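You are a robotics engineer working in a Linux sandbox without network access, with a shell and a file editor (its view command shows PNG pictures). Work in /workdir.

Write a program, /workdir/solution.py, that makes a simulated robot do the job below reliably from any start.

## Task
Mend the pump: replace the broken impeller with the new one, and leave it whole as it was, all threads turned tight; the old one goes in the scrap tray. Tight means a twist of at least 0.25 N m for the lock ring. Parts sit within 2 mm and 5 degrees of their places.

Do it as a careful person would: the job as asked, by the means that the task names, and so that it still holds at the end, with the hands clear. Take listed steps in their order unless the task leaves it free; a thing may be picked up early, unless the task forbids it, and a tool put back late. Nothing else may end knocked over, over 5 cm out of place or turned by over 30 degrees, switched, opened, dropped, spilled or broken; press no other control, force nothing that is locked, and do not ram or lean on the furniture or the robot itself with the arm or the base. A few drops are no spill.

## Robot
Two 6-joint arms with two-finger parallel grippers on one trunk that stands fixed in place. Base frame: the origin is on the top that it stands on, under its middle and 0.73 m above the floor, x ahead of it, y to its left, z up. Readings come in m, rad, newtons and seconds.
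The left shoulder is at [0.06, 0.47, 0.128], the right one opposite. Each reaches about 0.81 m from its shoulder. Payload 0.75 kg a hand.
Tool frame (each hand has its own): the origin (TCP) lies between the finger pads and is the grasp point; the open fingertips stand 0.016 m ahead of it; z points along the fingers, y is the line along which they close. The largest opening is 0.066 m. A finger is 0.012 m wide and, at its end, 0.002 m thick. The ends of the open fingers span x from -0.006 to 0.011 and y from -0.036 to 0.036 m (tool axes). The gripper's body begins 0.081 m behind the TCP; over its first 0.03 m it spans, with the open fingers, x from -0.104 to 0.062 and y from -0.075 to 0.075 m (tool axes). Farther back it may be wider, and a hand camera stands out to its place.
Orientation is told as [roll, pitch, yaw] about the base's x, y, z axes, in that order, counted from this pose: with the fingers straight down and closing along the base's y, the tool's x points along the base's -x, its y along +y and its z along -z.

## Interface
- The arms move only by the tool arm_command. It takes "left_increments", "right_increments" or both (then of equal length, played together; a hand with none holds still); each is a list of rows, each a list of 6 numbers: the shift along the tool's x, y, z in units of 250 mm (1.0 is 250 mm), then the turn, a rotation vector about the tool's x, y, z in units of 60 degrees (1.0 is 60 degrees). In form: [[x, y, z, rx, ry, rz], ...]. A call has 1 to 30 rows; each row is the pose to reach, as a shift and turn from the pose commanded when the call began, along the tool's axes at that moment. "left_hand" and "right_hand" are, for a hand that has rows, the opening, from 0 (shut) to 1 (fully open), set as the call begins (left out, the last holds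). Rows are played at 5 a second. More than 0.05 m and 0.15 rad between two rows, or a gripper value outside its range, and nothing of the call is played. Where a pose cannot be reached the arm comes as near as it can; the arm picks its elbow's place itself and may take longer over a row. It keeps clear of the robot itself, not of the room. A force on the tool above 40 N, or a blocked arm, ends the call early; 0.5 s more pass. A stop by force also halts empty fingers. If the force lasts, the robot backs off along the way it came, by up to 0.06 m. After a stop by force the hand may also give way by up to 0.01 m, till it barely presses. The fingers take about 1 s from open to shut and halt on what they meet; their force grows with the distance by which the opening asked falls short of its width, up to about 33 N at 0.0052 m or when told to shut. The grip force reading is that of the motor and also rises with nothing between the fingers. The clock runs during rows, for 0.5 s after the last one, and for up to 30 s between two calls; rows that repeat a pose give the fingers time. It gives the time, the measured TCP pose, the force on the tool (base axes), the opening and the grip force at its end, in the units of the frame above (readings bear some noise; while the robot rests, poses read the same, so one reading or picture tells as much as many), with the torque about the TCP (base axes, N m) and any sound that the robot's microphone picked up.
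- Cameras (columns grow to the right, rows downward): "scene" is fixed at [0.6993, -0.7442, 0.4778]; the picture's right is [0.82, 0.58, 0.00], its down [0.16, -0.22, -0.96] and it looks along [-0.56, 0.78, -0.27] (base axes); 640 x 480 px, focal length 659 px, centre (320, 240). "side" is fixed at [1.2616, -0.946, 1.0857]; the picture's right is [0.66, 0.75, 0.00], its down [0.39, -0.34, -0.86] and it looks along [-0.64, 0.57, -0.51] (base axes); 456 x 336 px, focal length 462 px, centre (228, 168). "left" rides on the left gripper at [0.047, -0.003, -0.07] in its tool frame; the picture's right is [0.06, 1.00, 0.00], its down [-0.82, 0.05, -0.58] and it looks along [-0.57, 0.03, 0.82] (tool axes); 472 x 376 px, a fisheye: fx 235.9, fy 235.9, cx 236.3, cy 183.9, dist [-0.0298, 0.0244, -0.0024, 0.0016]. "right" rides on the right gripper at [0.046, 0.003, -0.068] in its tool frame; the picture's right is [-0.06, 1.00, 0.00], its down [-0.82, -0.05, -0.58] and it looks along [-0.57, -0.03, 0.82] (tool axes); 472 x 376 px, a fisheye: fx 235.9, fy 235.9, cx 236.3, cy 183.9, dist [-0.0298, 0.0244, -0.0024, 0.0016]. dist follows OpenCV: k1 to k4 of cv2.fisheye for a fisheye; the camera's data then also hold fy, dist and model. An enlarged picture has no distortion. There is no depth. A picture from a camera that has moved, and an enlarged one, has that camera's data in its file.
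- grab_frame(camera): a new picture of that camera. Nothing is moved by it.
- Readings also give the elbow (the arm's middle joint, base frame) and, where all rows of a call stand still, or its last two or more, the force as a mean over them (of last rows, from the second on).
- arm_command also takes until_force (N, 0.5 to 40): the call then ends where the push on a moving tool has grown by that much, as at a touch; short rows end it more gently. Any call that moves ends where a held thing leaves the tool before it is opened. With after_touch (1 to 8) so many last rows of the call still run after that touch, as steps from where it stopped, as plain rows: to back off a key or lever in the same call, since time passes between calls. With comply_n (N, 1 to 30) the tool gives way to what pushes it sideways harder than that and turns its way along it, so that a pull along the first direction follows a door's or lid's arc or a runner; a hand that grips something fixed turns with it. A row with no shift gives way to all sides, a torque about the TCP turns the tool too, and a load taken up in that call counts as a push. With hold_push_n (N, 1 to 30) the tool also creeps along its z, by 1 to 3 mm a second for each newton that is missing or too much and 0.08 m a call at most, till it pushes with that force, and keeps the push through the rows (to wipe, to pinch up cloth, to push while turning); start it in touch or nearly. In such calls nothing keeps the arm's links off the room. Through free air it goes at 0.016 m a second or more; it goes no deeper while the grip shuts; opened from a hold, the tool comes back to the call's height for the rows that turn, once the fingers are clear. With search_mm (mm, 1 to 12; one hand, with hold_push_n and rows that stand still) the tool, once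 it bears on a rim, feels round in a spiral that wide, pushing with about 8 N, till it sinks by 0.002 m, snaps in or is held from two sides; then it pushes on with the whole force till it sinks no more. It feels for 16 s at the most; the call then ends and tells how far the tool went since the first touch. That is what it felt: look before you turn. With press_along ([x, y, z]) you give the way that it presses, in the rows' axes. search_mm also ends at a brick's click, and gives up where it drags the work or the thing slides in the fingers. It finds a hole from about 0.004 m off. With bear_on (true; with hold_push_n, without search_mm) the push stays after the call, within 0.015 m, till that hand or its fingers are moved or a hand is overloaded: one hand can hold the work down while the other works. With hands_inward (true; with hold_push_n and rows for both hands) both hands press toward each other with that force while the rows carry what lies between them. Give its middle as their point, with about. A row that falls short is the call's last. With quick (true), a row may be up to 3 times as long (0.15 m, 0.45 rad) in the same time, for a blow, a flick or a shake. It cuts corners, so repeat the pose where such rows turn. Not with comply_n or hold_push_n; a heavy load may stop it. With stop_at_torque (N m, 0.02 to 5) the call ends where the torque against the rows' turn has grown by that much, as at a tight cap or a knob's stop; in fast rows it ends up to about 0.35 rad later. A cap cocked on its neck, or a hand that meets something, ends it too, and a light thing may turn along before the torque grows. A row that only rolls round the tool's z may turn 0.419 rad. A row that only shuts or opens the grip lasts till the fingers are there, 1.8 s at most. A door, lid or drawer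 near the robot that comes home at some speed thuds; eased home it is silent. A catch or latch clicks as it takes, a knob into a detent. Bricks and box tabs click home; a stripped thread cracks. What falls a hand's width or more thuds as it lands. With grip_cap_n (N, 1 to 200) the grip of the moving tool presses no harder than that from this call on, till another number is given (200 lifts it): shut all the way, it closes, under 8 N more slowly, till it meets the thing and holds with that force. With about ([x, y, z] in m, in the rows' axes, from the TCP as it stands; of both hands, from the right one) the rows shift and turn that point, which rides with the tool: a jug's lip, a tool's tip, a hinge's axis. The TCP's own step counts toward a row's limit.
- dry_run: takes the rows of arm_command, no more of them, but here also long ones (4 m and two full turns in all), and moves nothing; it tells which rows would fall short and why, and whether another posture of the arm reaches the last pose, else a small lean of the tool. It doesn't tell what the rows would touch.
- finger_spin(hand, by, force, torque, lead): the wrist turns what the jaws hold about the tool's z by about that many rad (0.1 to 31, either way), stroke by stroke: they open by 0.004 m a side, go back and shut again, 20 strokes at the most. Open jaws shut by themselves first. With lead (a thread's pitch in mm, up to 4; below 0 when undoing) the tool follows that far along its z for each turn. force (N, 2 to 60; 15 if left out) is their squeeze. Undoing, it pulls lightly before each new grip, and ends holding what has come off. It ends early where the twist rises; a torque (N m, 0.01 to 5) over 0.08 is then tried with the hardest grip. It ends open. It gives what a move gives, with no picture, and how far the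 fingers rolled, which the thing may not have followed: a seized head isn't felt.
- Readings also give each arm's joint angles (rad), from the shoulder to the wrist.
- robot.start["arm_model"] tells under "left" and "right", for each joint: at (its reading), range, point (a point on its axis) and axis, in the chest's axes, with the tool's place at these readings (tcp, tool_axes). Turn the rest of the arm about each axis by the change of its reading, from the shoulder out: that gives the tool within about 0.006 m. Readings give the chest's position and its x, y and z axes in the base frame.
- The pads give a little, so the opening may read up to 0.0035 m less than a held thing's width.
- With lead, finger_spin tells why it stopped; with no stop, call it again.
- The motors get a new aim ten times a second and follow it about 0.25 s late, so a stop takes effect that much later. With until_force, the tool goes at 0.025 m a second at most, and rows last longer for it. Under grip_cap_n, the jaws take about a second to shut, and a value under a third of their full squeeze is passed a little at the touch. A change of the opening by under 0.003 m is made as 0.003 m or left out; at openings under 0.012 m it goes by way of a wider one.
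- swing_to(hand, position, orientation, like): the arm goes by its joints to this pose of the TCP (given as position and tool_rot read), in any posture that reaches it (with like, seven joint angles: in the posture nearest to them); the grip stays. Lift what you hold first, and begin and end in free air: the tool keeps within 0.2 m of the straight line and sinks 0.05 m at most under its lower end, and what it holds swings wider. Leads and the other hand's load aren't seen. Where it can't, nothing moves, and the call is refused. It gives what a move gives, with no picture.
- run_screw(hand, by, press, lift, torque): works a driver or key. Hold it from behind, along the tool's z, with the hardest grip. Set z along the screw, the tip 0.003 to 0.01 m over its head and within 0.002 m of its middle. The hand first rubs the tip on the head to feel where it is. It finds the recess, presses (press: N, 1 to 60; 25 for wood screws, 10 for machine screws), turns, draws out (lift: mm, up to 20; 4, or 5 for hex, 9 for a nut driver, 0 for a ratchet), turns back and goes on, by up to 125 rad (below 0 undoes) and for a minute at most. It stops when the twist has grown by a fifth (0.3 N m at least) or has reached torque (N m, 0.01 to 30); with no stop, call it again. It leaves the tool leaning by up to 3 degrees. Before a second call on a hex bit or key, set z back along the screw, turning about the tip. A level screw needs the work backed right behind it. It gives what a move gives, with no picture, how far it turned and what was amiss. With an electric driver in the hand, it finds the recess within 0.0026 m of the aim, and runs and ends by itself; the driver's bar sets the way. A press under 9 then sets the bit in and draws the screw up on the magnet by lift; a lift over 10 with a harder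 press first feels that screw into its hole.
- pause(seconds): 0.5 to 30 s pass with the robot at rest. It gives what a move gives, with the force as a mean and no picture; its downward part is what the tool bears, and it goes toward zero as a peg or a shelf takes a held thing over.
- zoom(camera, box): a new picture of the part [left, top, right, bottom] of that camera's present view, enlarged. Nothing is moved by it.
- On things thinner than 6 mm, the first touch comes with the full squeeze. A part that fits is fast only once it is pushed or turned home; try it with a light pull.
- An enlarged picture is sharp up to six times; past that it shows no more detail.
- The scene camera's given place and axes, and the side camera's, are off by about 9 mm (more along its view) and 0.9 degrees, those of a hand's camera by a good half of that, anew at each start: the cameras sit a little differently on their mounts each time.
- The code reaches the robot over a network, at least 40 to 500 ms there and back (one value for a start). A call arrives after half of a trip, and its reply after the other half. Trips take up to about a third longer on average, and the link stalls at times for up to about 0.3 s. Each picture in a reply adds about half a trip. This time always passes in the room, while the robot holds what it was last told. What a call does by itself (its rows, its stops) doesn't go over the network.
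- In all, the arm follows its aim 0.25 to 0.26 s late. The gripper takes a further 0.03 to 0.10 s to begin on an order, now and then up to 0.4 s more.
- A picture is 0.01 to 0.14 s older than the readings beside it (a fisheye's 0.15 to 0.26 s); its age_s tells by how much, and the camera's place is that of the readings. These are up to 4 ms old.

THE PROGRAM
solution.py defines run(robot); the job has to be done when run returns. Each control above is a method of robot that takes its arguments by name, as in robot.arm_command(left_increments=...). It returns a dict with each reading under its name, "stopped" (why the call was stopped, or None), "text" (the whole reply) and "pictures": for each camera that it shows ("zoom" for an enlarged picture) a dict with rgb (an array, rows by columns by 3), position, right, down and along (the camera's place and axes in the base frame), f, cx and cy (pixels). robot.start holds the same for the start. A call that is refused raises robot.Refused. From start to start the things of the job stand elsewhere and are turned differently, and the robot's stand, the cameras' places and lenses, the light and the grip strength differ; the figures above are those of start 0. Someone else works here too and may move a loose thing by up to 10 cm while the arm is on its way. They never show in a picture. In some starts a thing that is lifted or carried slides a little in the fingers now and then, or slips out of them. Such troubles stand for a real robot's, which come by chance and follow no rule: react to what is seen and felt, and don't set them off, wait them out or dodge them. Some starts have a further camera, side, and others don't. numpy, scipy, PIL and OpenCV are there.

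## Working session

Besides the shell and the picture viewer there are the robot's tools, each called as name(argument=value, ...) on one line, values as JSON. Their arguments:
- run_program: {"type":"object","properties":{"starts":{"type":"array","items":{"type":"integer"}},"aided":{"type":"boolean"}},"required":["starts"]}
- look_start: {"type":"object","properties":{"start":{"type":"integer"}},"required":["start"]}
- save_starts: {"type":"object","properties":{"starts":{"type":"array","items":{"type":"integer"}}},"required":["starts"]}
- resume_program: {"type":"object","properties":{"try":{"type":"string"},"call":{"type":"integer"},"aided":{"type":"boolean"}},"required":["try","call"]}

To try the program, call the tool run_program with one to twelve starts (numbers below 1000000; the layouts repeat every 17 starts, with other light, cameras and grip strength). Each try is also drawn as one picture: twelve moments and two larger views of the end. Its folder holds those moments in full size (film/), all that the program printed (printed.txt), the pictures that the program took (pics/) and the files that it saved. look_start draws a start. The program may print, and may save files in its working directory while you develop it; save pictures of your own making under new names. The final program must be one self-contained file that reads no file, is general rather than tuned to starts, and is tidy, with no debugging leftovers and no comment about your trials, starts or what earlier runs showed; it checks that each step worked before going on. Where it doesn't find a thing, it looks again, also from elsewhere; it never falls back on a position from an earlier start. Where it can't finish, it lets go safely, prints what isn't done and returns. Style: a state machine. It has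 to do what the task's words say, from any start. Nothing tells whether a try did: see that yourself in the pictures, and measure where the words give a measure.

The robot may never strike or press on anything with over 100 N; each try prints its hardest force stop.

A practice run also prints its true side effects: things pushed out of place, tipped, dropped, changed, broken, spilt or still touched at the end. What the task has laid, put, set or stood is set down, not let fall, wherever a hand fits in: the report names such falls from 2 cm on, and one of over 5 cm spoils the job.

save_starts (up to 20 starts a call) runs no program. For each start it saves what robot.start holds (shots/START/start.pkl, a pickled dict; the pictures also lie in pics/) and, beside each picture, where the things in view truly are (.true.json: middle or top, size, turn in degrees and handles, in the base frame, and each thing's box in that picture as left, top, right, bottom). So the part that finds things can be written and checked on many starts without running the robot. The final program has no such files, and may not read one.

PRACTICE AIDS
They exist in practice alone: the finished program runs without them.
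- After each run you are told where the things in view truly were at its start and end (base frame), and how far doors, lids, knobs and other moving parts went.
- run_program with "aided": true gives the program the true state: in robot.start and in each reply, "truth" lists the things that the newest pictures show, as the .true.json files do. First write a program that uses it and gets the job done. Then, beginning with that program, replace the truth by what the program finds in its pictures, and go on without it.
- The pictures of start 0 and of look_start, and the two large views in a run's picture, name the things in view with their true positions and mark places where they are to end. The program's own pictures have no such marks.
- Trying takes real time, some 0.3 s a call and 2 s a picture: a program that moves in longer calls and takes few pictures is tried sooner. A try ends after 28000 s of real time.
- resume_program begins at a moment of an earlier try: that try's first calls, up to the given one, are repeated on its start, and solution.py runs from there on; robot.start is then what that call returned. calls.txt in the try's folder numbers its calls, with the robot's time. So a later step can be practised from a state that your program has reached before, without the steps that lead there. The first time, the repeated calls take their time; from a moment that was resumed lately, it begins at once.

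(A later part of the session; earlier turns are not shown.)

```bash
cd /workdir && ls && wc -l src/* && cat build.sh && cat src/1_vision.py
```

```text
a1.py
a2.py
a3.py
a4.py
a5.py
a6.py
arm.py
build.sh
dev.py
e1.py
e10.py
e11.py
e12.py
e13.py
e14.py
e15.py
e16.py
e17.py
e18.py
e19.py
e2.py
e20.py
e3.py
e4.py
e5.py
e6.py
e7.py
e8.py
e9.py
ex.py
geo.py
kin.py
lib.py
lib0.py
mk.sh
mont.py
pics
runs
shots
solution.py
src
start0
t1.py
vis.py
  348 src/1_vision.py
   88 src/2_models.py
  264 src/3_arm.py
  407 src/4_bench.py
  321 src/5_job.py
  108 src/harness.py
 1536 total
#!/bin/bash
# build.sh final | build.sh dev [stop-state] [resume.pkl] ; SPY=False to skip scene zooms
cd /workdir; cat src/[1-5]_*.py > lib.py; cp lib.py solution.py
if [ "$1" = dev ]; then
  echo "STOP='$2'; RESUME='$3'; SPY=${SPY:-True}" >> solution.py; cat src/harness.py >> solution.py
fi
python3 -c "import ast;ast.parse(open('solution.py').read())" && wc -l lib.py
"""Replaces the impeller of a drain pump.

Things are found by colour in the hand cameras and then measured by fitting their outlines to the edges in
enlarged pictures. A state machine (class Job) opens the pump, swaps the impeller and closes the pump again.
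Lengths are in mm, angles in rad, and poses are 4 x 4 matrices.
"""
import copy

import cv2
import numpy as np
from scipy.optimize import least_squares
from scipy.spatial import ConvexHull
from scipy.spatial.transform import Rotation


class Trouble(Exception):
    """A step did not come out as it should."""


# ---------------------------------------------------------------- geometry

def pose(turn=(0, 0, 0), place=(0, 0, 0)):
    """The pose with this rotation vector and this origin."""
    T = np.eye(4)
    T[:3, :3], T[:3, 3] = cv2.Rodrigues(np.array(turn, float))[0], place
    return T


def shift(x=0.0, y=0.0, z=0.0):
    return pose(place=(x, y, z))


def spin(angle):
    return pose((0, 0, angle))


def pitch(angle):
    return pose((0, angle, 0))


def inv(T):
    out = np.eye(4)
    out[:3, :3], out[:3, 3] = T[:3, :3].T, -T[:3, :3].T @ T[:3, 3]
    return out


def apply(T, points):
    return np.asarray(points, float) @ T[:3, :3].T + T[:3, 3]


def twist(T):
    """The origin and the rotation vector of a pose, as six numbers."""
    return np.r_[T[:3, 3], Rotation.from_matrix(T[:3, :3]).as_rotvec()]


def unit(v):
    return v / np.maximum(np.linalg.norm(v, axis=-1, keepdims=True), 1e-12)


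def heading(T):
    """The yaw of a pose, told by its y axis."""
    return np.arctan2(-T[0, 1], T[1, 1])


def tilt(T):
    return np.arccos(np.clip(T[2, 2], -1, 1))


def wrap(angle):
    return (angle + np.pi) % (2 * np.pi) - np.pi


DOWN = pitch(np.pi)


# ---------------------------------------------------------------- solids

class Tube:
    """A cylinder or tube round the z axis of its frame. One that is not `traced` only hides and colours."""

    def __init__(self, colour, radius, low, high, bore=0.0, T=np.eye(4), traced=True):
        self.colour, self.radius, self.low, self.high, self.bore = colour, radius, low, high, bore
        self.T, self.traced = T, traced

    def hit(self, eye, rays):
        best = np.full(len(rays), np.inf)
        with np.errstate(all='ignore'):
            for z in (self.low, self.high):
                t = (z - eye[2]) / rays[:, 2]
                r = np.hypot(eye[0] + t * rays[:, 0], eye[1] + t * rays[:, 1])
                best = np.where((t > 0) & (r <= self.radius) & (r >= self.bore) & (t < best), t, best)
            a, b = (rays[:, :2] ** 2).sum(1), rays[:, :2] @ eye[:2]
            for r, sign in ((self.radius, -1), (self.bore, 1)):
                if r > 0:
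                    t = (-b + sign * np.sqrt(b * b - a * (eye[:2] @ eye[:2] - r * r))) / a
                    z = eye[2] + t * rays[:, 2]
                    best = np.where((t > 0) & (z >= self.low) & (z <= self.high) & (t < best), t, best)
        return best

    def edges(self, eye):
        a = (np.arange(56) + 0.5) * 2 * np.pi / 56
        radial = np.c_[np.cos(a), np.sin(a), 0 * a]
        points = [radial * r + [0, 0, z] for r in (self.radius, self.bore) if r > 0 for z in (self.low, self.high)]
        ways = [np.cross([0, 0, 1], radial)] * len(points)
        if self.high - self.low > 5:
            half = np.arccos(self.radius / max(np.hypot(eye[0], eye[1]), self.radius))
            z = self.low + (np.arange(8) + 0.5) / 8 * (self.high - self.low)
            for b in np.arctan2(eye[1], eye[0]) + np.array([-half, half]):
                points.append(np.c_[0 * z + self.radius * np.cos(b), 0 * z + self.radius * np.sin(b), z])
                ways.append(np.tile([0.0, 0.0, 1.0], (len(z), 1)))
        return np.concatenate(points), np.concatenate(ways)


class Block:
    """A convex solid between two faces with the same number of corners."""

    def __init__(self, colour, low, high, traced=True, spacing=4.0):
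        self.colour, self.T, self.traced = colour, np.eye(4), traced
        low, high = np.array(low, float), np.array(high, float)
        self.planes = np.unique(ConvexHull(np.r_[low, high]).equations.round(6), axis=0)
        points, ways = [], []
        for a, b in [*zip(low, np.roll(low, 1, 0)), *zip(high, np.roll(high, 1, 0)), *zip(low, high)]:
            n = int(np.clip(np.linalg.norm(b - a) / spacing, 1, 24))
            points.append(a + ((np.arange(n) + 0.5) / n)[:, None] * (b - a))
            ways.append(np.tile(unit(b - a), (n, 1)))
        self.points, self.ways = np.concatenate(points), np.concatenate(ways)

    def hit(self, eye, rays):
        slope = rays @ self.planes[:, :3].T
        slope = np.where(np.abs(slope) < 1e-9, 1e-9, slope)
        t = -(self.planes[:, :3] @ eye + self.planes[:, 3]) / slope
        near, far = np.where(slope < 0, t, -np.inf).max(1), np.where(slope > 0, t, np.inf).min(1)
        return np.where((near <= far) & (near > 0), near, np.inf)

    def edges(self, eye):
        return self.points, self.ways


def box(colour, x, y, z, **options):
    face = [(x[0], y[0]), (x[1], y[0]), (x[1], y[1]), (x[0], y[1])]
    return Block(colour, [(*p, z[0]) for p in face], [(*p, z[1]) for p in face], **options)


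def moved(solids, T):
    copies = [copy.copy(solid) for solid in solids]
    for solid in copies:
        solid.T = T @ solid.T
    return copies


def raised(solids, z):
    return moved(solids, shift(z=z))


# ---------------------------------------------------------------- pictures

BENCH = (92, 128, 108)
CELL = 2.0
GRID = np.stack(np.meshgrid(np.arange(-100, 480, CELL), np.arange(-500, 500, CELL), indexing='ij'), -1)


def tone(rgb):
    """Brightness and two colour differences on a log scale, so that shade mostly shifts the first."""
    g = np.log(np.asarray(rgb, np.float32) + 18)
    return np.stack([0.6 * g.mean(-1), 1.3 * (g[..., 0] - g[..., 1]), g[..., 2] - g[..., :2].mean(-1)], -1)


def camera_pose(picture):
    axes = np.array([picture['right'], picture['down'], picture['along']], float).T
    return pose(Rotation.from_matrix(axes).as_rotvec(), np.array(picture['position']) * 1000)


def fisheye(picture, points):
    """The pixels of points that are given in the frame of a fisheye camera."""
    angle = np.arccos(np.clip(unit(points)[..., 2:], -1, 1))
    bent = angle * (1 + sum(k * angle ** (2 * n + 2) for n, k in enumerate(picture['dist'])))
    return unit(points[..., :2]) * bent * [picture['f'], picture['fy']] + [picture['cx'] - 0.5, picture['cy'] - 0.5]


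class Wide:
    """A fisheye picture, to find things by their colour."""

    def __init__(self, picture, T, fingers):
        self.picture, self.T, self.fingers = picture, T, fingers
        self.tone = tone(cv2.GaussianBlur(picture['rgb'].astype(np.float32), (0, 0), 1.0))
        bench = self.tone[(self.tone[..., 1] < -0.2) & (np.abs(self.tone[..., 2]) < 0.25)]
        if len(bench) > 2000:
            self.tone[..., 1:] += tone(BENCH)[1:] - np.median(bench[:, 1:], 0)

    def from_above(self, colour, leeway, height):
        """For each cell of the grid at this height: 1 where it shows the colour, -1 for another, 0 out of sight."""
        difference = self.tone - tone(colour)
        alike = (np.linalg.norm(difference[..., 1:], axis=-1) < leeway) & (difference[..., 0] > -0.8)
        points, eye = np.dstack([GRID, np.full(GRID.shape[:2], height)]), self.T[:3, 3]
        uv, rays = fisheye(self.picture, apply(inv(self.T), points)).astype(np.float32), unit(points - eye)
        seen = (rays[..., 2] < -0.5) & np.isinf(cast(self.fingers, eye, rays.reshape(-1, 3))[0]).reshape(rays.shape[:2])
        return cv2.remap(2 * alike.astype(np.float32) - 1, uv[..., 0], uv[..., 1], cv2.INTER_LINEAR) * seen

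    def bare_bench(self):
        return self.from_above(BENCH, 0.21, 0) > 0

    def patches(self, colour, radius, height):
        """The places that show a patch of this colour and size, best first. A grey one must stand amid the bench."""
        def mean(image, inner, outer):
            span = np.arange(-int(outer / CELL), int(outer / CELL) + 1) * CELL
            distance = np.hypot(span, span[:, None])
            kernel = ((distance >= inner) & (distance <= outer)).astype(np.float32)
            return cv2.filter2D(image.astype(np.float32), -1, kernel / kernel.sum(), borderType=cv2.BORDER_CONSTANT)

        vivid = np.linalg.norm(tone(colour)[1:])
        alike = self.from_above(colour, np.clip(0.33 * vivid, 0.2, 0.45), height) > 0
        if vivid < 0.2:
            score = mean(alike, 0, radius) * mean(self.from_above(BENCH, 0.21, height), 1.4 * radius, 1.8 * radius)
        else:
            score = mean(alike, 0, radius) - 2 * mean(alike, 1.6 * radius, 2.4 * radius)
        score = cv2.GaussianBlur(score, (0, 0), 0.2 * radius / CELL)
        peaks = (score == cv2.dilate(score, np.ones((int(radius), int(radius))))) & (score > 0.15)
        return GRID[peaks][np.argsort(-score[peaks])]


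class View:
    """An enlarged picture, to measure things by their outlines."""

    def __init__(self, picture, T):
        self.T, self.f, self.centre = T, float(picture['f']), np.array([picture['cx'], picture['cy']]) - 0.5
        self.size = np.array(picture['rgb'].shape[1::-1])
        self.rgb = cv2.GaussianBlur(picture['rgb'].astype(np.float32), (0, 0), 0.9)
        self.tone = tone(self.rgb)

    def project(self, points):
        V = apply(inv(self.T), points)
        return self.centre + self.f * V[..., :2] / np.maximum(V[..., 2:], 1e-3)

    def rays(self, uv):
        V = np.concatenate([(uv - self.centre) / self.f, np.ones(uv.shape[:-1] + (1,))], -1)
        return unit(V) @ self.T[:3, :3].T


def sample(image, uv):
    at = np.asarray(uv, np.float32)
    return cv2.remap(image, at[..., 0], at[..., 1], cv2.INTER_LINEAR, borderMode=cv2.BORDER_REPLICATE)


def cast(solids, eye, rays):
    """The distance and tone of the first solid on each ray; the bench's tone where there is none."""
    depth, colour = np.full(len(rays), np.inf), np.tile(np.array(BENCH, float), (len(rays), 1))
    for solid in solids:
        W = inv(solid.T)
        t = solid.hit(apply(W, eye), rays @ W[:3, :3].T)
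        colour[t < depth] = solid.colour
        depth = np.minimum(depth, t)
    return depth, tone(colour)


def outline(view, solids, T, others):
    """The points of a model at which the picture should change colour, with the normal and the change there."""
    eye, placed = view.T[:3, 3], moved(solids, T)
    edges = [(s.T, *s.edges(apply(inv(s.T), eye))) for s in placed if s.traced]
    points = np.concatenate([apply(S, p) for S, p, _ in edges])
    ways = np.concatenate([w @ S[:3, :3].T for S, _, w in edges])
    uv = view.project(points)
    normal = unit(view.project(points + 0.1 * ways) - uv)[:, ::-1] * [-1, 1]
    keep = np.flatnonzero(((uv > 3) & (uv < view.size - 4)).all(1) & ((points - eye) @ view.T[:3, 2] > 10))
    keep = keep[np.unique(np.c_[uv[keep] // 4, normal[keep].round()], axis=0, return_index=True)[1]]
    points, uv, normal = points[keep], uv[keep], normal[keep]
    depth, tones = cast(placed + others, eye, view.rays(np.concatenate([uv + k * normal for k in (0.2, -0.2, 2, -2)])))
    depth, tones = depth.reshape(4, len(uv)), tones.reshape(4, len(uv), 3)
    change, distance = tones[0] - tones[1], np.linalg.norm(points - eye, axis=1)
    visible = (depth[:2].min(0) > distance - 3.5) & (np.abs(depth[:2] - distance).min(0) < 5)
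    clear = (np.linalg.norm(change, axis=1) > 0.12) & (np.abs(tones[2:] - tones[:2]).sum((0, 2)) < 0.01)
    return points[visible & clear], normal[visible & clear], unit(change[visible & clear])


def edge_strength(view, uv, normal, change):
    step = sample(view.tone, uv + 1.3 * normal[:, None]) - sample(view.tone, uv - 1.3 * normal[:, None])
    along = (step * change[:, None]).sum(-1)
    return np.maximum(along, 0) * np.clip(along / (np.linalg.norm(step, axis=-1) + 1e-6), 0, 1)


def find_edges(view, uv, normal, change, reach):
    """For each point, the offset along its normal of the best edge of the expected kind, and its quality."""
    offsets = np.arange(-reach - 1, reach + 1.1, 0.5)
    strength = edge_strength(view, uv[:, None] + offsets[:, None] * normal[:, None], normal, change)
    peaks = strength[:, 1:-1] * (strength[:, 1:-1] >= strength[:, :-2]) * (strength[:, 1:-1] > strength[:, 2:])
    k = np.argmax(peaks / (peaks + 0.15) * np.exp(-0.5 * (offsets[1:-1] / (reach + 1)) ** 2), 1)
    best, fine = peaks[np.arange(len(uv)), k], np.arange(-2, 2.1, 0.5)
    at = uv[:, None] + (offsets[k + 1, None] + fine)[..., None] * normal[:, None]
    step = sample(view.rgb, at + normal[:, None]) - sample(view.rgb, at - normal[:, None])
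    weight = (step * unit(step[:, 4])[:, None]).sum(-1)
    weight = np.maximum(weight - 0.6 * weight.max(1, keepdims=True), 0) + 1e-9
    return offsets[k + 1] + weight @ fine / weight.sum(1), best ** 2 / (best ** 2 + 0.04 ** 2)


def slide(view, solids, T, others, reach):
    """The pose moved across the picture, by up to `reach` mm, to where its outline fits best, and a score."""
    points, normal, change = outline(view, solids, T, others)
    if len(points) < 10:
        return T, 0.0
    few = np.linspace(0, len(points) - 1, min(len(points), 160)).astype(int)
    middle, eye = points.mean(0), view.T[:3, 3]
    distance = np.linalg.norm(middle - eye)
    n = int(np.clip(reach * view.f / distance / 2, 2, 40))
    steps = np.stack(np.meshgrid(*[2.0 * np.arange(-n, n + 1)] * 2), -1).reshape(-1, 2)
    strength = edge_strength(view, view.project(points[few])[:, None] + steps, normal[few], change[few])
    score = cv2.GaussianBlur((strength / (strength + 0.06)).mean(0).reshape(2 * n + 1, -1), (0, 0), 0.8)
    way = view.rays(view.project(middle) + steps[np.argmax(score)])
    return shift(*(eye + way * distance - middle)) @ T, float(score.max())


def fit(view, solids, T, others, prior, spread, frame, reaches):
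    """Moves a model till its outline lies on the picture's edges. It may plausibly lie `spread` (three lengths and
    three angles, along and about the axes of `frame`) from the prior pose. Gives the pose and the share found."""
    stiffness, share = 1 / np.array(spread, float) ** 2, 0.0
    for reach in reaches:
        points, normal, change = outline(view, solids, T, others)
        if len(points) < 10:
            return T, 0.0
        uv, own = view.project(points), apply(inv(T), points)
        offset, quality = find_edges(view, uv, normal, change, reach)
        seen = uv + offset[:, None] * normal
        for scale in np.array([0.6, 0.4, 0.3, 0.3]) * reach:
            points = apply(T, own)
            V = apply(inv(view.T), points)
            miss = ((seen - view.project(points)) * normal).sum(1)
            pull = np.c_[normal, -(normal * V[:, :2]).sum(1) / V[:, 2]] * (view.f / V[:, 2:])
            pull = pull @ view.T[:3, :3].T @ frame[:3, :3]
            J = np.c_[pull, np.cross(apply(inv(frame), points), pull)]
            weight = 0.3 * quality / (1 + (miss / scale) ** 2) ** 2
            strayed = twist(inv(frame) @ T @ inv(prior) @ frame)
            x = np.linalg.solve(np.diag(stiffness) + J.T @ (weight[:, None] * J),
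                                J.T @ (weight * miss) - stiffness * strayed)
            T = frame @ pose(x[3:], x[:3]) @ inv(frame) @ T
        share = float((quality * (np.abs(miss) < 1.3)).mean())
    return T, share


def measure(view, solids, prior, others, spread, frame, enough=0.8, tries=4):
    """Like fit, started from the prior pose and then, till the share is enough, from others near it."""
    best = fit(view, solids, prior, others, prior, spread, frame, (8, 5, 3, 2))
    rng = np.random.default_rng(0)
    for k in range(tries):
        if best[1] > enough:
            break
        x = rng.normal(size=6) * spread * (0.7 if k else 0)
        guess = frame @ pose(x[3:], x[:3]) @ inv(frame) @ prior
        guess = slide(view, solids, guess, others, 2.5 * max(spread[:3]))[0]
        best = max(best, fit(view, solids, guess, others, prior, spread, frame, (12, 8, 5, 3, 2)), key=lambda f: f[1])
    return best
```

```bash
cd /workdir && cat src/2_models.py src/3_arm.py
```

```text
# ---------------------------------------------------------------- the things of the job

GREY, STEEL, CREAM, WHITE = (112, 105, 102), (138, 132, 128), (220, 205, 180), (240, 238, 232)
BLACK, DARK, SHADE, HOLLOW = (55, 50, 50), (48, 44, 42), (50, 35, 25), (150, 135, 110)
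COPPER, YELLOW, BROWN = (165, 75, 35), (235, 195, 70), (170, 110, 65)
RED, GREEN, BLUE = (205, 60, 45), (75, 165, 90), (95, 150, 225)

RING_TIGHT, RING_LOOSE, THREAD_PITCH = 67.0, 74.0, 3.0      # heights of the ring's lower edge; rise per turn
PINCH = np.array([3.0, 0.0, 12.0])                          # where the pads meet a thing, in the tool frame


def fingers_model(width):
    solids = []
    for side in (1, -1):
        y = width / 2 - 0.2
        tip = np.array([(-2, y, 16), (8, y, 16), (8, y + 1.6, 16), (-2, y + 1.6, 16)]) * [1, side, 1]
        root = np.array([(-19, y + 5, -28), (17, y + 5, -28), (17, y + 21, -28), (-19, y + 21, -28)]) * [1, side, 1]
        solids += [Block(DARK, tip, root, spacing=2),
                   Block(DARK, root + [0, 0, 0.2], root * [1.6, 1, 1] + [0, 3 * side, -28], traced=False)]
    return solids


def body_model():
    spout = pose((-np.pi / 2, 0, 0), (0, 0, 57.5))
    solids = [box(GREY, (-55, 55), (-75, 75), (0, 6)), box(WHITE, (36.8, 50.1), (-3.3, 43.1), (6, 6.1)),
              box(STEEL, (-26.4, 26.4), (-72.4, -58), (8, 37.5)), box(STEEL, (-23, 23), (-58, 18), (8, 36), traced=False),
              Tube(CREAM, 25.8, 48.4, 75, 20.1), Tube(CREAM, 7.1, 22, 57.5, T=spout), Tube(CREAM, 8, 50.5, 55.5, T=spout),
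              Tube(HOLLOW, 20.05, 50, 74.7, 19.8, traced=False), Tube(HOLLOW, 20, 48.5, 51, traced=False),
              Tube(SHADE, 9.5, 51, 51.1)]
    for side in (np.array([1, 1]), np.array([-1, -1])):
        solids += [box(CREAM, side * (1.2, 39.9), (-57.5, -55.5), (6, 47.3)),
                   box(CREAM, side * (1.2, 39.9), (-31.3, -29.3), (6, 47.3)),
                   box(COPPER, side * (2.2, 39.5), (-55.5, -31.3), (8, 46), traced=False),
                   box(YELLOW, side * (5.2, 36.5), (-45.5, -41.3), (46, 46.3))]
    return solids


def tray_model():
    solids = [box((160, 152, 148), (-78, 78), (-63, 63), (0, 4), traced=False)]
    for side in (np.array([1, 1]), np.array([-1, -1])):
        solids += [box(GREY, side * (77, 80), (-65, 65), (0, 35)), box(GREY, (-80, 80), side * (62, 65), (0, 35))]
    return solids


BODY = body_model()
PLATE = [Tube(STEEL, 19, 0, 5, traced=False), Tube(STEEL, 24.8, 5, 8), Tube(RED, 24.8, 8, 14, 15.6),
         Tube((190, 62, 48), 15.7, 8, 19.7, 7.6, traced=False), Tube(STEEL, 15.7, 19.7, 20, 7.3),
         Tube(SHADE, 7.5, 8, 19.6, traced=False)]
COVER = [Tube(HOLLOW, 24, 0, 8, traced=False), Tube(CREAM, 12.2, 8, 26.7), Tube(CREAM, 15.2, 26.7, 30),
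         Tube(GREEN, 15.2, 30, 42.7), Tube(GREEN, 22, 42.7, 68)]
RING = [Tube(BLACK, 30, 0.5, 30, 19.8)]


class Thing:
    """Something on the bench. Its frame lies at its foot; T is where it was last seen."""

    def __init__(self, name, solids, hull, patch=None, stances=(np.eye(4),)):
        self.name, self.solids, self.T = name, solids, None
        self.hull = hull            # upright cylinders that enclose it: x, y, z of their tops and radius
        self.patch = patch          # colour, radius and height of the patch by which it is found
        self.stances = stances      # the ways in which it may stand or lie round that patch


class Part(Thing):
    """A thing that is carried, and that has a seat in the pump."""

    def __init__(self, *args, tips, width, opening, seat, entry, seated=None, carried=None, hang=0.0, centre=PINCH[0]):
        super().__init__(*args)
        self.tips, self.centre = tips, centre       # height of the fingertips on it; its axis' x in the tool frame
        self.width, self.opening = width, opening   # the fingers' reading when they hold it and when they approach
        self.seat, self.entry = seat, entry         # heights of its foot in the pump: home, and just clear
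        self.seated, self.carried = seated or self.solids, carried or self.solids
        self.hang = hang                            # how far it reaches below its foot when it is carried

    def grip(self, yaw, lean=0.0):
        """A pose of the hand on it, in its own frame."""
        return shift(z=self.tips + 16 - PINCH[2]) @ pitch(lean) @ spin(yaw) @ DOWN @ shift(-self.centre, 0, -PINCH[2])


def impeller(name, colour):
    lying = [spin(a) @ shift(z=19) @ pitch(1.26) @ shift(z=-34) for a in np.arange(16) * np.pi / 8]
    return Part(name, [Tube(BLACK, 9, 0, 27.5), Tube(colour, 18, 27.5, 29), Tube(colour, 5.9, 29, 63.2)],
                [(0, 0, 0, 9), (0, 0, 40, 18), (0, 0, 64, 7)], (colour, 16, 35), [np.eye(4)] + lying,
                tips=50, width=10.5, opening=32, seat=24, entry=57,
                seated=[Tube(np.array(colour) * 0.45, 18, 27.5, 29), Tube(np.array(colour) * 0.5, 5.8, 29, 45, traced=False),
                        Tube(colour, 6, 45, 63.2)])


# ---------------------------------------------------------------- arms

JOINTS = [0, 1, 3, 4, 5, 6]                                     # the readings that belong to moving joints
FRICTION = np.array([3.5, 11.0, 6.0, 3.0, 5.0, 4.0]) / 1000     # how far an aim must lead a joint to move it
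STILL = np.array([0.8, 0.8, 1.2, 2.0, 2.0, 4.0]) / 1000         # joint errors that are not worth a move
FULL = 66.0                                                     # the largest opening


class Chain:
    """The kinematics of one arm."""

    def __init__(self, start, side):
        model, chest = start['arm_model'][side], np.array(start['chest position'])
        self.zero, self.limits = np.array(model['at'])[JOINTS], np.array(model['range'])[JOINTS]
        self.points, self.axes = (np.array(model['point'])[JOINTS] + chest) * 1000, unit(np.array(model['axis'])[JOINTS])
        self.tool = pose(Rotation.from_matrix(np.array(model['tool_axes']).T).as_rotvec(),
                         (np.array(model['tcp']) + chest) * 1000)
        self.swing_sign, self.roll_sign = np.sign(self.axes[0, 2]), np.sign(self.axes[5] @ self.tool[:3, 2])

    def links(self, q):
        frames = [np.eye(4)]
        for point, axis, angle in zip(self.points, self.axes, q - self.zero):
            joint = pose(axis * angle)
            joint[:3, 3] = point - joint[:3, :3] @ point
            frames.append(frames[-1] @ joint)
        return np.array(frames)

    def forward(self, q):
        return self.links(q)[-1] @ self.tool

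    def inverse(self, goal, q):
        """The joint angles near q that give this pose, or None."""
        q, weights = np.array(q, float), np.array([1e-3] * 3 + [1] * 3)
        for _ in range(40):
            links = self.links(q)
            T = links[-1] @ self.tool
            miss = np.r_[goal[:3, 3] - T[:3, 3], twist(goal @ inv(T))[3:]] * weights
            if np.abs(miss).max() < 1e-5:
                return q
            axes = np.einsum('nij,nj->ni', links[:6, :3, :3], self.axes)
            points = np.einsum('nij,nj->ni', links[:6, :3, :3], self.points) + links[:6, :3, 3]
            J = (np.c_[np.cross(axes, T[:3, 3] - points), axes] * weights).T
            step = np.linalg.solve(J.T @ J + 1e-6 * np.eye(6), J.T @ miss)
            q += step * min(1.0, 0.4 / np.abs(step).max())
        return None


class Arm:
    """An arm with its gripper and camera. Poses are true ones, as far as its calibration goes."""

    def __init__(self, robot, side):
        self.robot, self.side, self.chain = robot, side, Chain(robot.start, side)
        self.shoulder = self.chain.points[0, :2]
        self.base, self.bias, self.calibrated = np.eye(4), np.zeros(6), False
        self.load, self.hold = None, None               # the part in the fingers and its pose in the tool frame
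        self.read(robot.start)
        self.lens = robot.start['pictures'][side]
        self.told_mount = inv(self.chain.forward(self.q)) @ camera_pose(self.lens)
        self.mount = self.told_mount
        self.slack = np.c_[0 * FRICTION, FRICTION]      # aim minus angle of a moving joint: its middle and half width
        self.forget_aim()

    @property
    def T(self):
        return self.base @ self.chain.forward(self.q + self.bias)

    def read(self, reply):
        T = pose(Rotation.from_euler('xyz', reply[self.side + '_tool_rot']).as_rotvec(),
                 np.array(reply[self.side + '_position']) * 1000) @ DOWN
        self.q = np.array(reply[self.side + '_joint angles'])[JOINTS]
        self.refine(T)
        self.width = reply[self.side + '_width'] * 1000
        self.torque = -np.array(reply[self.side + '_moment']) @ T[:3, 2]    # against a roll about the tool's z

    def refine(self, reading):
        """Takes the joint angles from a reading of the tool's pose, which is the finer one."""
        q = self.chain.inverse(reading, self.q)
        self.q = self.q if q is None else q

    def forget_aim(self):
        self.aim = self.q.copy()
        self.slack[:, 0] = 0
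        self.doubt = np.array([np.diag([(1.5 * f) ** 2, (0.25 * f) ** 2]) for f in FRICTION])

    def azimuth(self, place):
        """The yaw that the hand has there with its wrist unturned."""
        return np.arctan2(place[1] - self.shoulder[1], place[0] - self.shoulder[0])

    def solve(self, goal):
        """The joint readings that give this pose in the arm's usual posture, or None if it is out of reach."""
        goal = inv(self.base) @ goal
        facing = self.azimuth(apply(goal, (0, 0, -200)))
        roll = wrap(facing - heading(goal)) * self.chain.roll_sign
        q = self.chain.inverse(goal, [facing * self.chain.swing_sign, 0.2, 1.5, 0.0, 1.4, roll])
        if q is None:
            return None
        q -= self.bias
        q[5] = wrap(q[5])
        inside = (q > self.chain.limits[:, 0] + 0.06) & (q < self.chain.limits[:, 1] - 0.06)
        return q if inside.all() and 0.35 < q[2] and q[4] > 0.2 else None

    def line(self, start, goal, fractions):
        """Poses along the straight way between two poses; the wrist rolls the way that its range allows."""
        ends = [self.solve(start), self.solve(goal)]
        if ends[1] is None:
            raise Trouble(f'a pose is out of reach of the {self.side} arm')
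        rolls = [self.chain.roll_sign * (self.q if q is None else q)[5] for q in ends]
        first = start @ spin(-rolls[0])
        way = twist(inv(first) @ goal @ spin(-rolls[1]))
        return [first @ pose(way[3:] * s, way[:3] * s) @ spin(rolls[0] + (rolls[1] - rolls[0]) * s) for s in fractions]

    def play(self, aims, **options):
        """Plays joint aims as rows. Tells whether the call stopped for the torque."""
        while len(aims):
            count = max(1, min(30, int(np.cumprod(np.abs(np.array(aims) - self.aim).max(1) < 2.85).sum())))
            start = inv(self.chain.forward(self.aim))
            rows = [(twist(start @ self.chain.forward(q)) / np.repeat([250, np.pi / 3], 3)).tolist() for q in aims[:count]]
            reply = self.robot.arm_command(**{self.side + '_increments': rows}, **options)
            self.read(reply)
            self.aim, aims = aims[count - 1], aims[count:]
            if reply['stopped'] and 'measured' in reply['stopped']:
                self.aim = self.q.copy()
            elif reply['stopped'] or 'short by' in reply['text']:
                self.forget_aim()
            if self.load and self.width < self.load.width - 5:
                lost, self.load = self.load, None
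                lost.T = None
                raise Trouble(f'the {lost.name} slipped out of the fingers')
            if reply['stopped'] and 'stop_at_torque' in options and 'torque' in reply['stopped']:
                return True
            if reply['stopped'] or 'short by' in reply['text']:
                raise Trouble(f'the {self.side} arm was stopped: {reply["stopped"] or "it fell short"}')
        return False

    def go(self, goal, step=25.0, touching=False):
        """Moves straight to a pose, leading each joint by its slack. Moves in free air teach the slack."""
        start, before = self.T, self.q.copy()
        a, b = self.line(start, goal, (0, 0.01))
        way = 100 * twist(inv(a) @ b)
        length = max(np.linalg.norm(way[:3]) / step, np.linalg.norm(way[3:]) / 0.1)
        count = int(np.ceil(length)) + (3 if length > 1 else 1)
        pace = np.minimum(np.minimum(np.arange(1, count + 1) / 2, np.arange(count, 0, -1) ** 1.5 / 7), 1)
        middle, half = self.slack.T
        angles, aim = before.copy(), np.clip(self.aim, before + middle - half, before + middle + half)
        q, sides, run, aims = before + self.bias, np.zeros(6), np.zeros(6), []
        for T in self.line(start, goal, np.cumsum(pace) / pace.sum()):
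            q = self.chain.inverse(inv(self.base) @ T, q)
            if q is None:
                raise Trouble(f'a way is out of reach of the {self.side} arm')
            change = q - self.bias - angles
            moves = (np.abs(change) > STILL) | (change * sides > 0)
            run = np.where(moves, np.abs(change) + run * (np.sign(change) == sides), run)
            sides = np.where(moves, np.sign(change), sides)
            if not aims:
                aims.append(np.where(moves, angles + middle + sides * half, aim))
            angles = np.where(moves, q - self.bias, angles)
            aim = np.where(moves, angles + middle + sides * half, aim)
            aims.append(aim)
        self.play(aims + [aim])
        if not touching:
            self.learn_slack(sides, run, self.q - before)

    def learn_slack(self, sides, run, travelled):
        """One step of a Kalman filter for each joint's slack, which drifts with the posture."""
        drift = 0.03 + np.abs(travelled[:5]).max()
        for j in range(6):
            self.doubt[j] += np.diag([0.008 ** 2, (0.4 * FRICTION[j]) ** 2]) * drift
            if run[j] > 2 * STILL[j]:
                h = np.array([1.0, sides[j]])
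                gain = self.doubt[j] @ h / (h @ self.doubt[j] @ h + 0.0022 ** 2)
                self.slack[j] += gain * np.clip(self.aim[j] - self.q[j] - h @ self.slack[j], -0.03, 0.03)
                self.slack[j, 1] = np.clip(self.slack[j, 1], 0.3 * FRICTION[j], 2.2 * FRICTION[j])
                self.doubt[j] -= np.outer(gain, h @ self.doubt[j])

    def miss(self, goal, point=PINCH):
        """How far a point of the tool lies from where it would with the tool at the goal, in base axes."""
        return apply(self.T, point) - apply(goal, point)

    def settle(self, goal, point=PINCH, within=0.8, step=6.0):
        """Moves to a pose and corrects till a point of the tool is that near its place, seen from above."""
        for k in range(6):
            self.go(goal, step)
            miss = self.miss(goal, point)
            if np.linalg.norm(miss * [1, 1, 0.4]) < within + 0.12 * k:
                return

    def press(self, depth):
        """Puts the aim deeper along the fingers."""
        start = self.chain.forward(self.aim)
        self.play([self.chain.inverse(start @ shift(z=depth * s), self.aim) for s in (0.5, 1)])

    def roll(self, angle, step, **options):
        """Rolls the wrist alone, clockwise as seen from behind the hand."""
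        count = int(np.ceil(abs(angle) / step))
        return self.play([self.aim + np.eye(6)[5] * self.chain.roll_sign * angle * k / count
                          for k in range(1, count + 1)], **options)

    def set_fingers(self, width):
        self.load = None
        for _ in range(3):
            before = self.width
            self.play([self.aim] * 2, **{self.side + '_hand': width / FULL})
            if abs(self.width - width) < 2.5 or abs(self.width - before) < 0.5:
                return

    def picture_pose(self, picture):
        self.refine(camera_pose(picture) @ inv(self.told_mount))
        return self.T @ self.mount

    def look(self, point, half=120):
        """An enlarged picture of the surroundings of a point."""
        size = np.array(self.lens['rgb'].shape[1::-1])
        u, v = np.clip(fisheye(self.lens, apply(inv(self.T @ self.mount), point)), half, size - half).astype(int).tolist()
        picture = self.robot.zoom(camera=self.side, box=[u - half, v - half, u + half, v + half])['pictures']['zoom']
        return View(picture, self.picture_pose(picture))

    def look_wide(self):
        picture = self.robot.grab_frame(camera=self.side)['pictures'][self.side]
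        return Wide(picture, self.picture_pose(picture), self.fingers())

    def fingers(self):
        return moved(fingers_model(self.width), self.T)

    def spheres(self, width, load=None):
        """Balls (x, y, z, radius) in the tool frame that enclose the hand and what it holds."""
        balls = [(0, y, -80, 25) for y in (-55, -28, 0, 28, 55)] + [(0, 0, z, 42) for z in (-120, -160, -200)]
        balls += [(-45, 0, -105, 35), (-80, 0, -105, 35), (45, 0, -85, 28)]
        balls += [(x, side * (width / 2 + y), z, r) for side in (1, -1)
                  for x, y, z, r in ((3, 2, 9, 7), (1, 6, -6, 12), (0, 12, -28, 19), (0, 14, -52, 26))]
        if load:
            r = max(cylinder[3] for cylinder in load.hull)
            balls += [(*apply(self.hold, (0.6 * r * np.cos(a), 0.6 * r * np.sin(a), 0.3 * r - load.hang)), 0.45 * r)
                      for a in np.arange(6) * np.pi / 3]
        return np.array(balls)

    def align_camera(self):
        """Finds how the camera sits on the hand from where it shows the fingertips. Tells whether that worked."""
        view = self.look(apply(self.T, (3, 0, 12)), 110)
        seen, share = measure(view, fingers_model(self.width), self.T, [], (6, 6, 6, 0.01, 0.01, 0.01), self.T, 0.92, 16)
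        if share > 0.75:
            self.mount = inv(seen) @ self.T @ self.mount
        return share > 0.75

    def calibrate(self, sightings):
        """Fits the joints' offsets and the camera's seat so that all sightings (joint readings, pump in the tool
        frame) show one pump standing upright on the bench. Gives its pose and the usual error in mm."""
        def unpack(x):
            return (x[:6], shift(z=16) @ pose(x[6:9], x[9:12]) @ shift(z=-16), shift(*x[12:14]) @ spin(x[14]))

        def misses(x):
            bias, seat, pump = unpack(x)
            return np.array([twist(inv(pump @ shift(z=80)) @ self.chain.forward(q + bias) @ seat @ seen @ shift(z=80))
                             for q, seen in sightings]) * [1, 1, 1, 80, 80, 80]

        first = self.chain.forward(sightings[0][0]) @ sightings[0][1]
        spread = np.repeat([0.05, 0.05, 0.01, 0.7], 3)
        x = least_squares(lambda x: np.r_[misses(x).ravel() / 0.7, x[:12] / spread],
                          np.r_[np.zeros(12), first[:2, 3], heading(first)], loss='soft_l1', f_scale=2.0,
                          x_scale=np.r_[spread, 10, 10, 0.05]).x
        self.bias, seat, pump = unpack(x)
        self.mount = seat @ self.mount
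        return pump, float(np.median(np.linalg.norm(misses(x), axis=1)))
```

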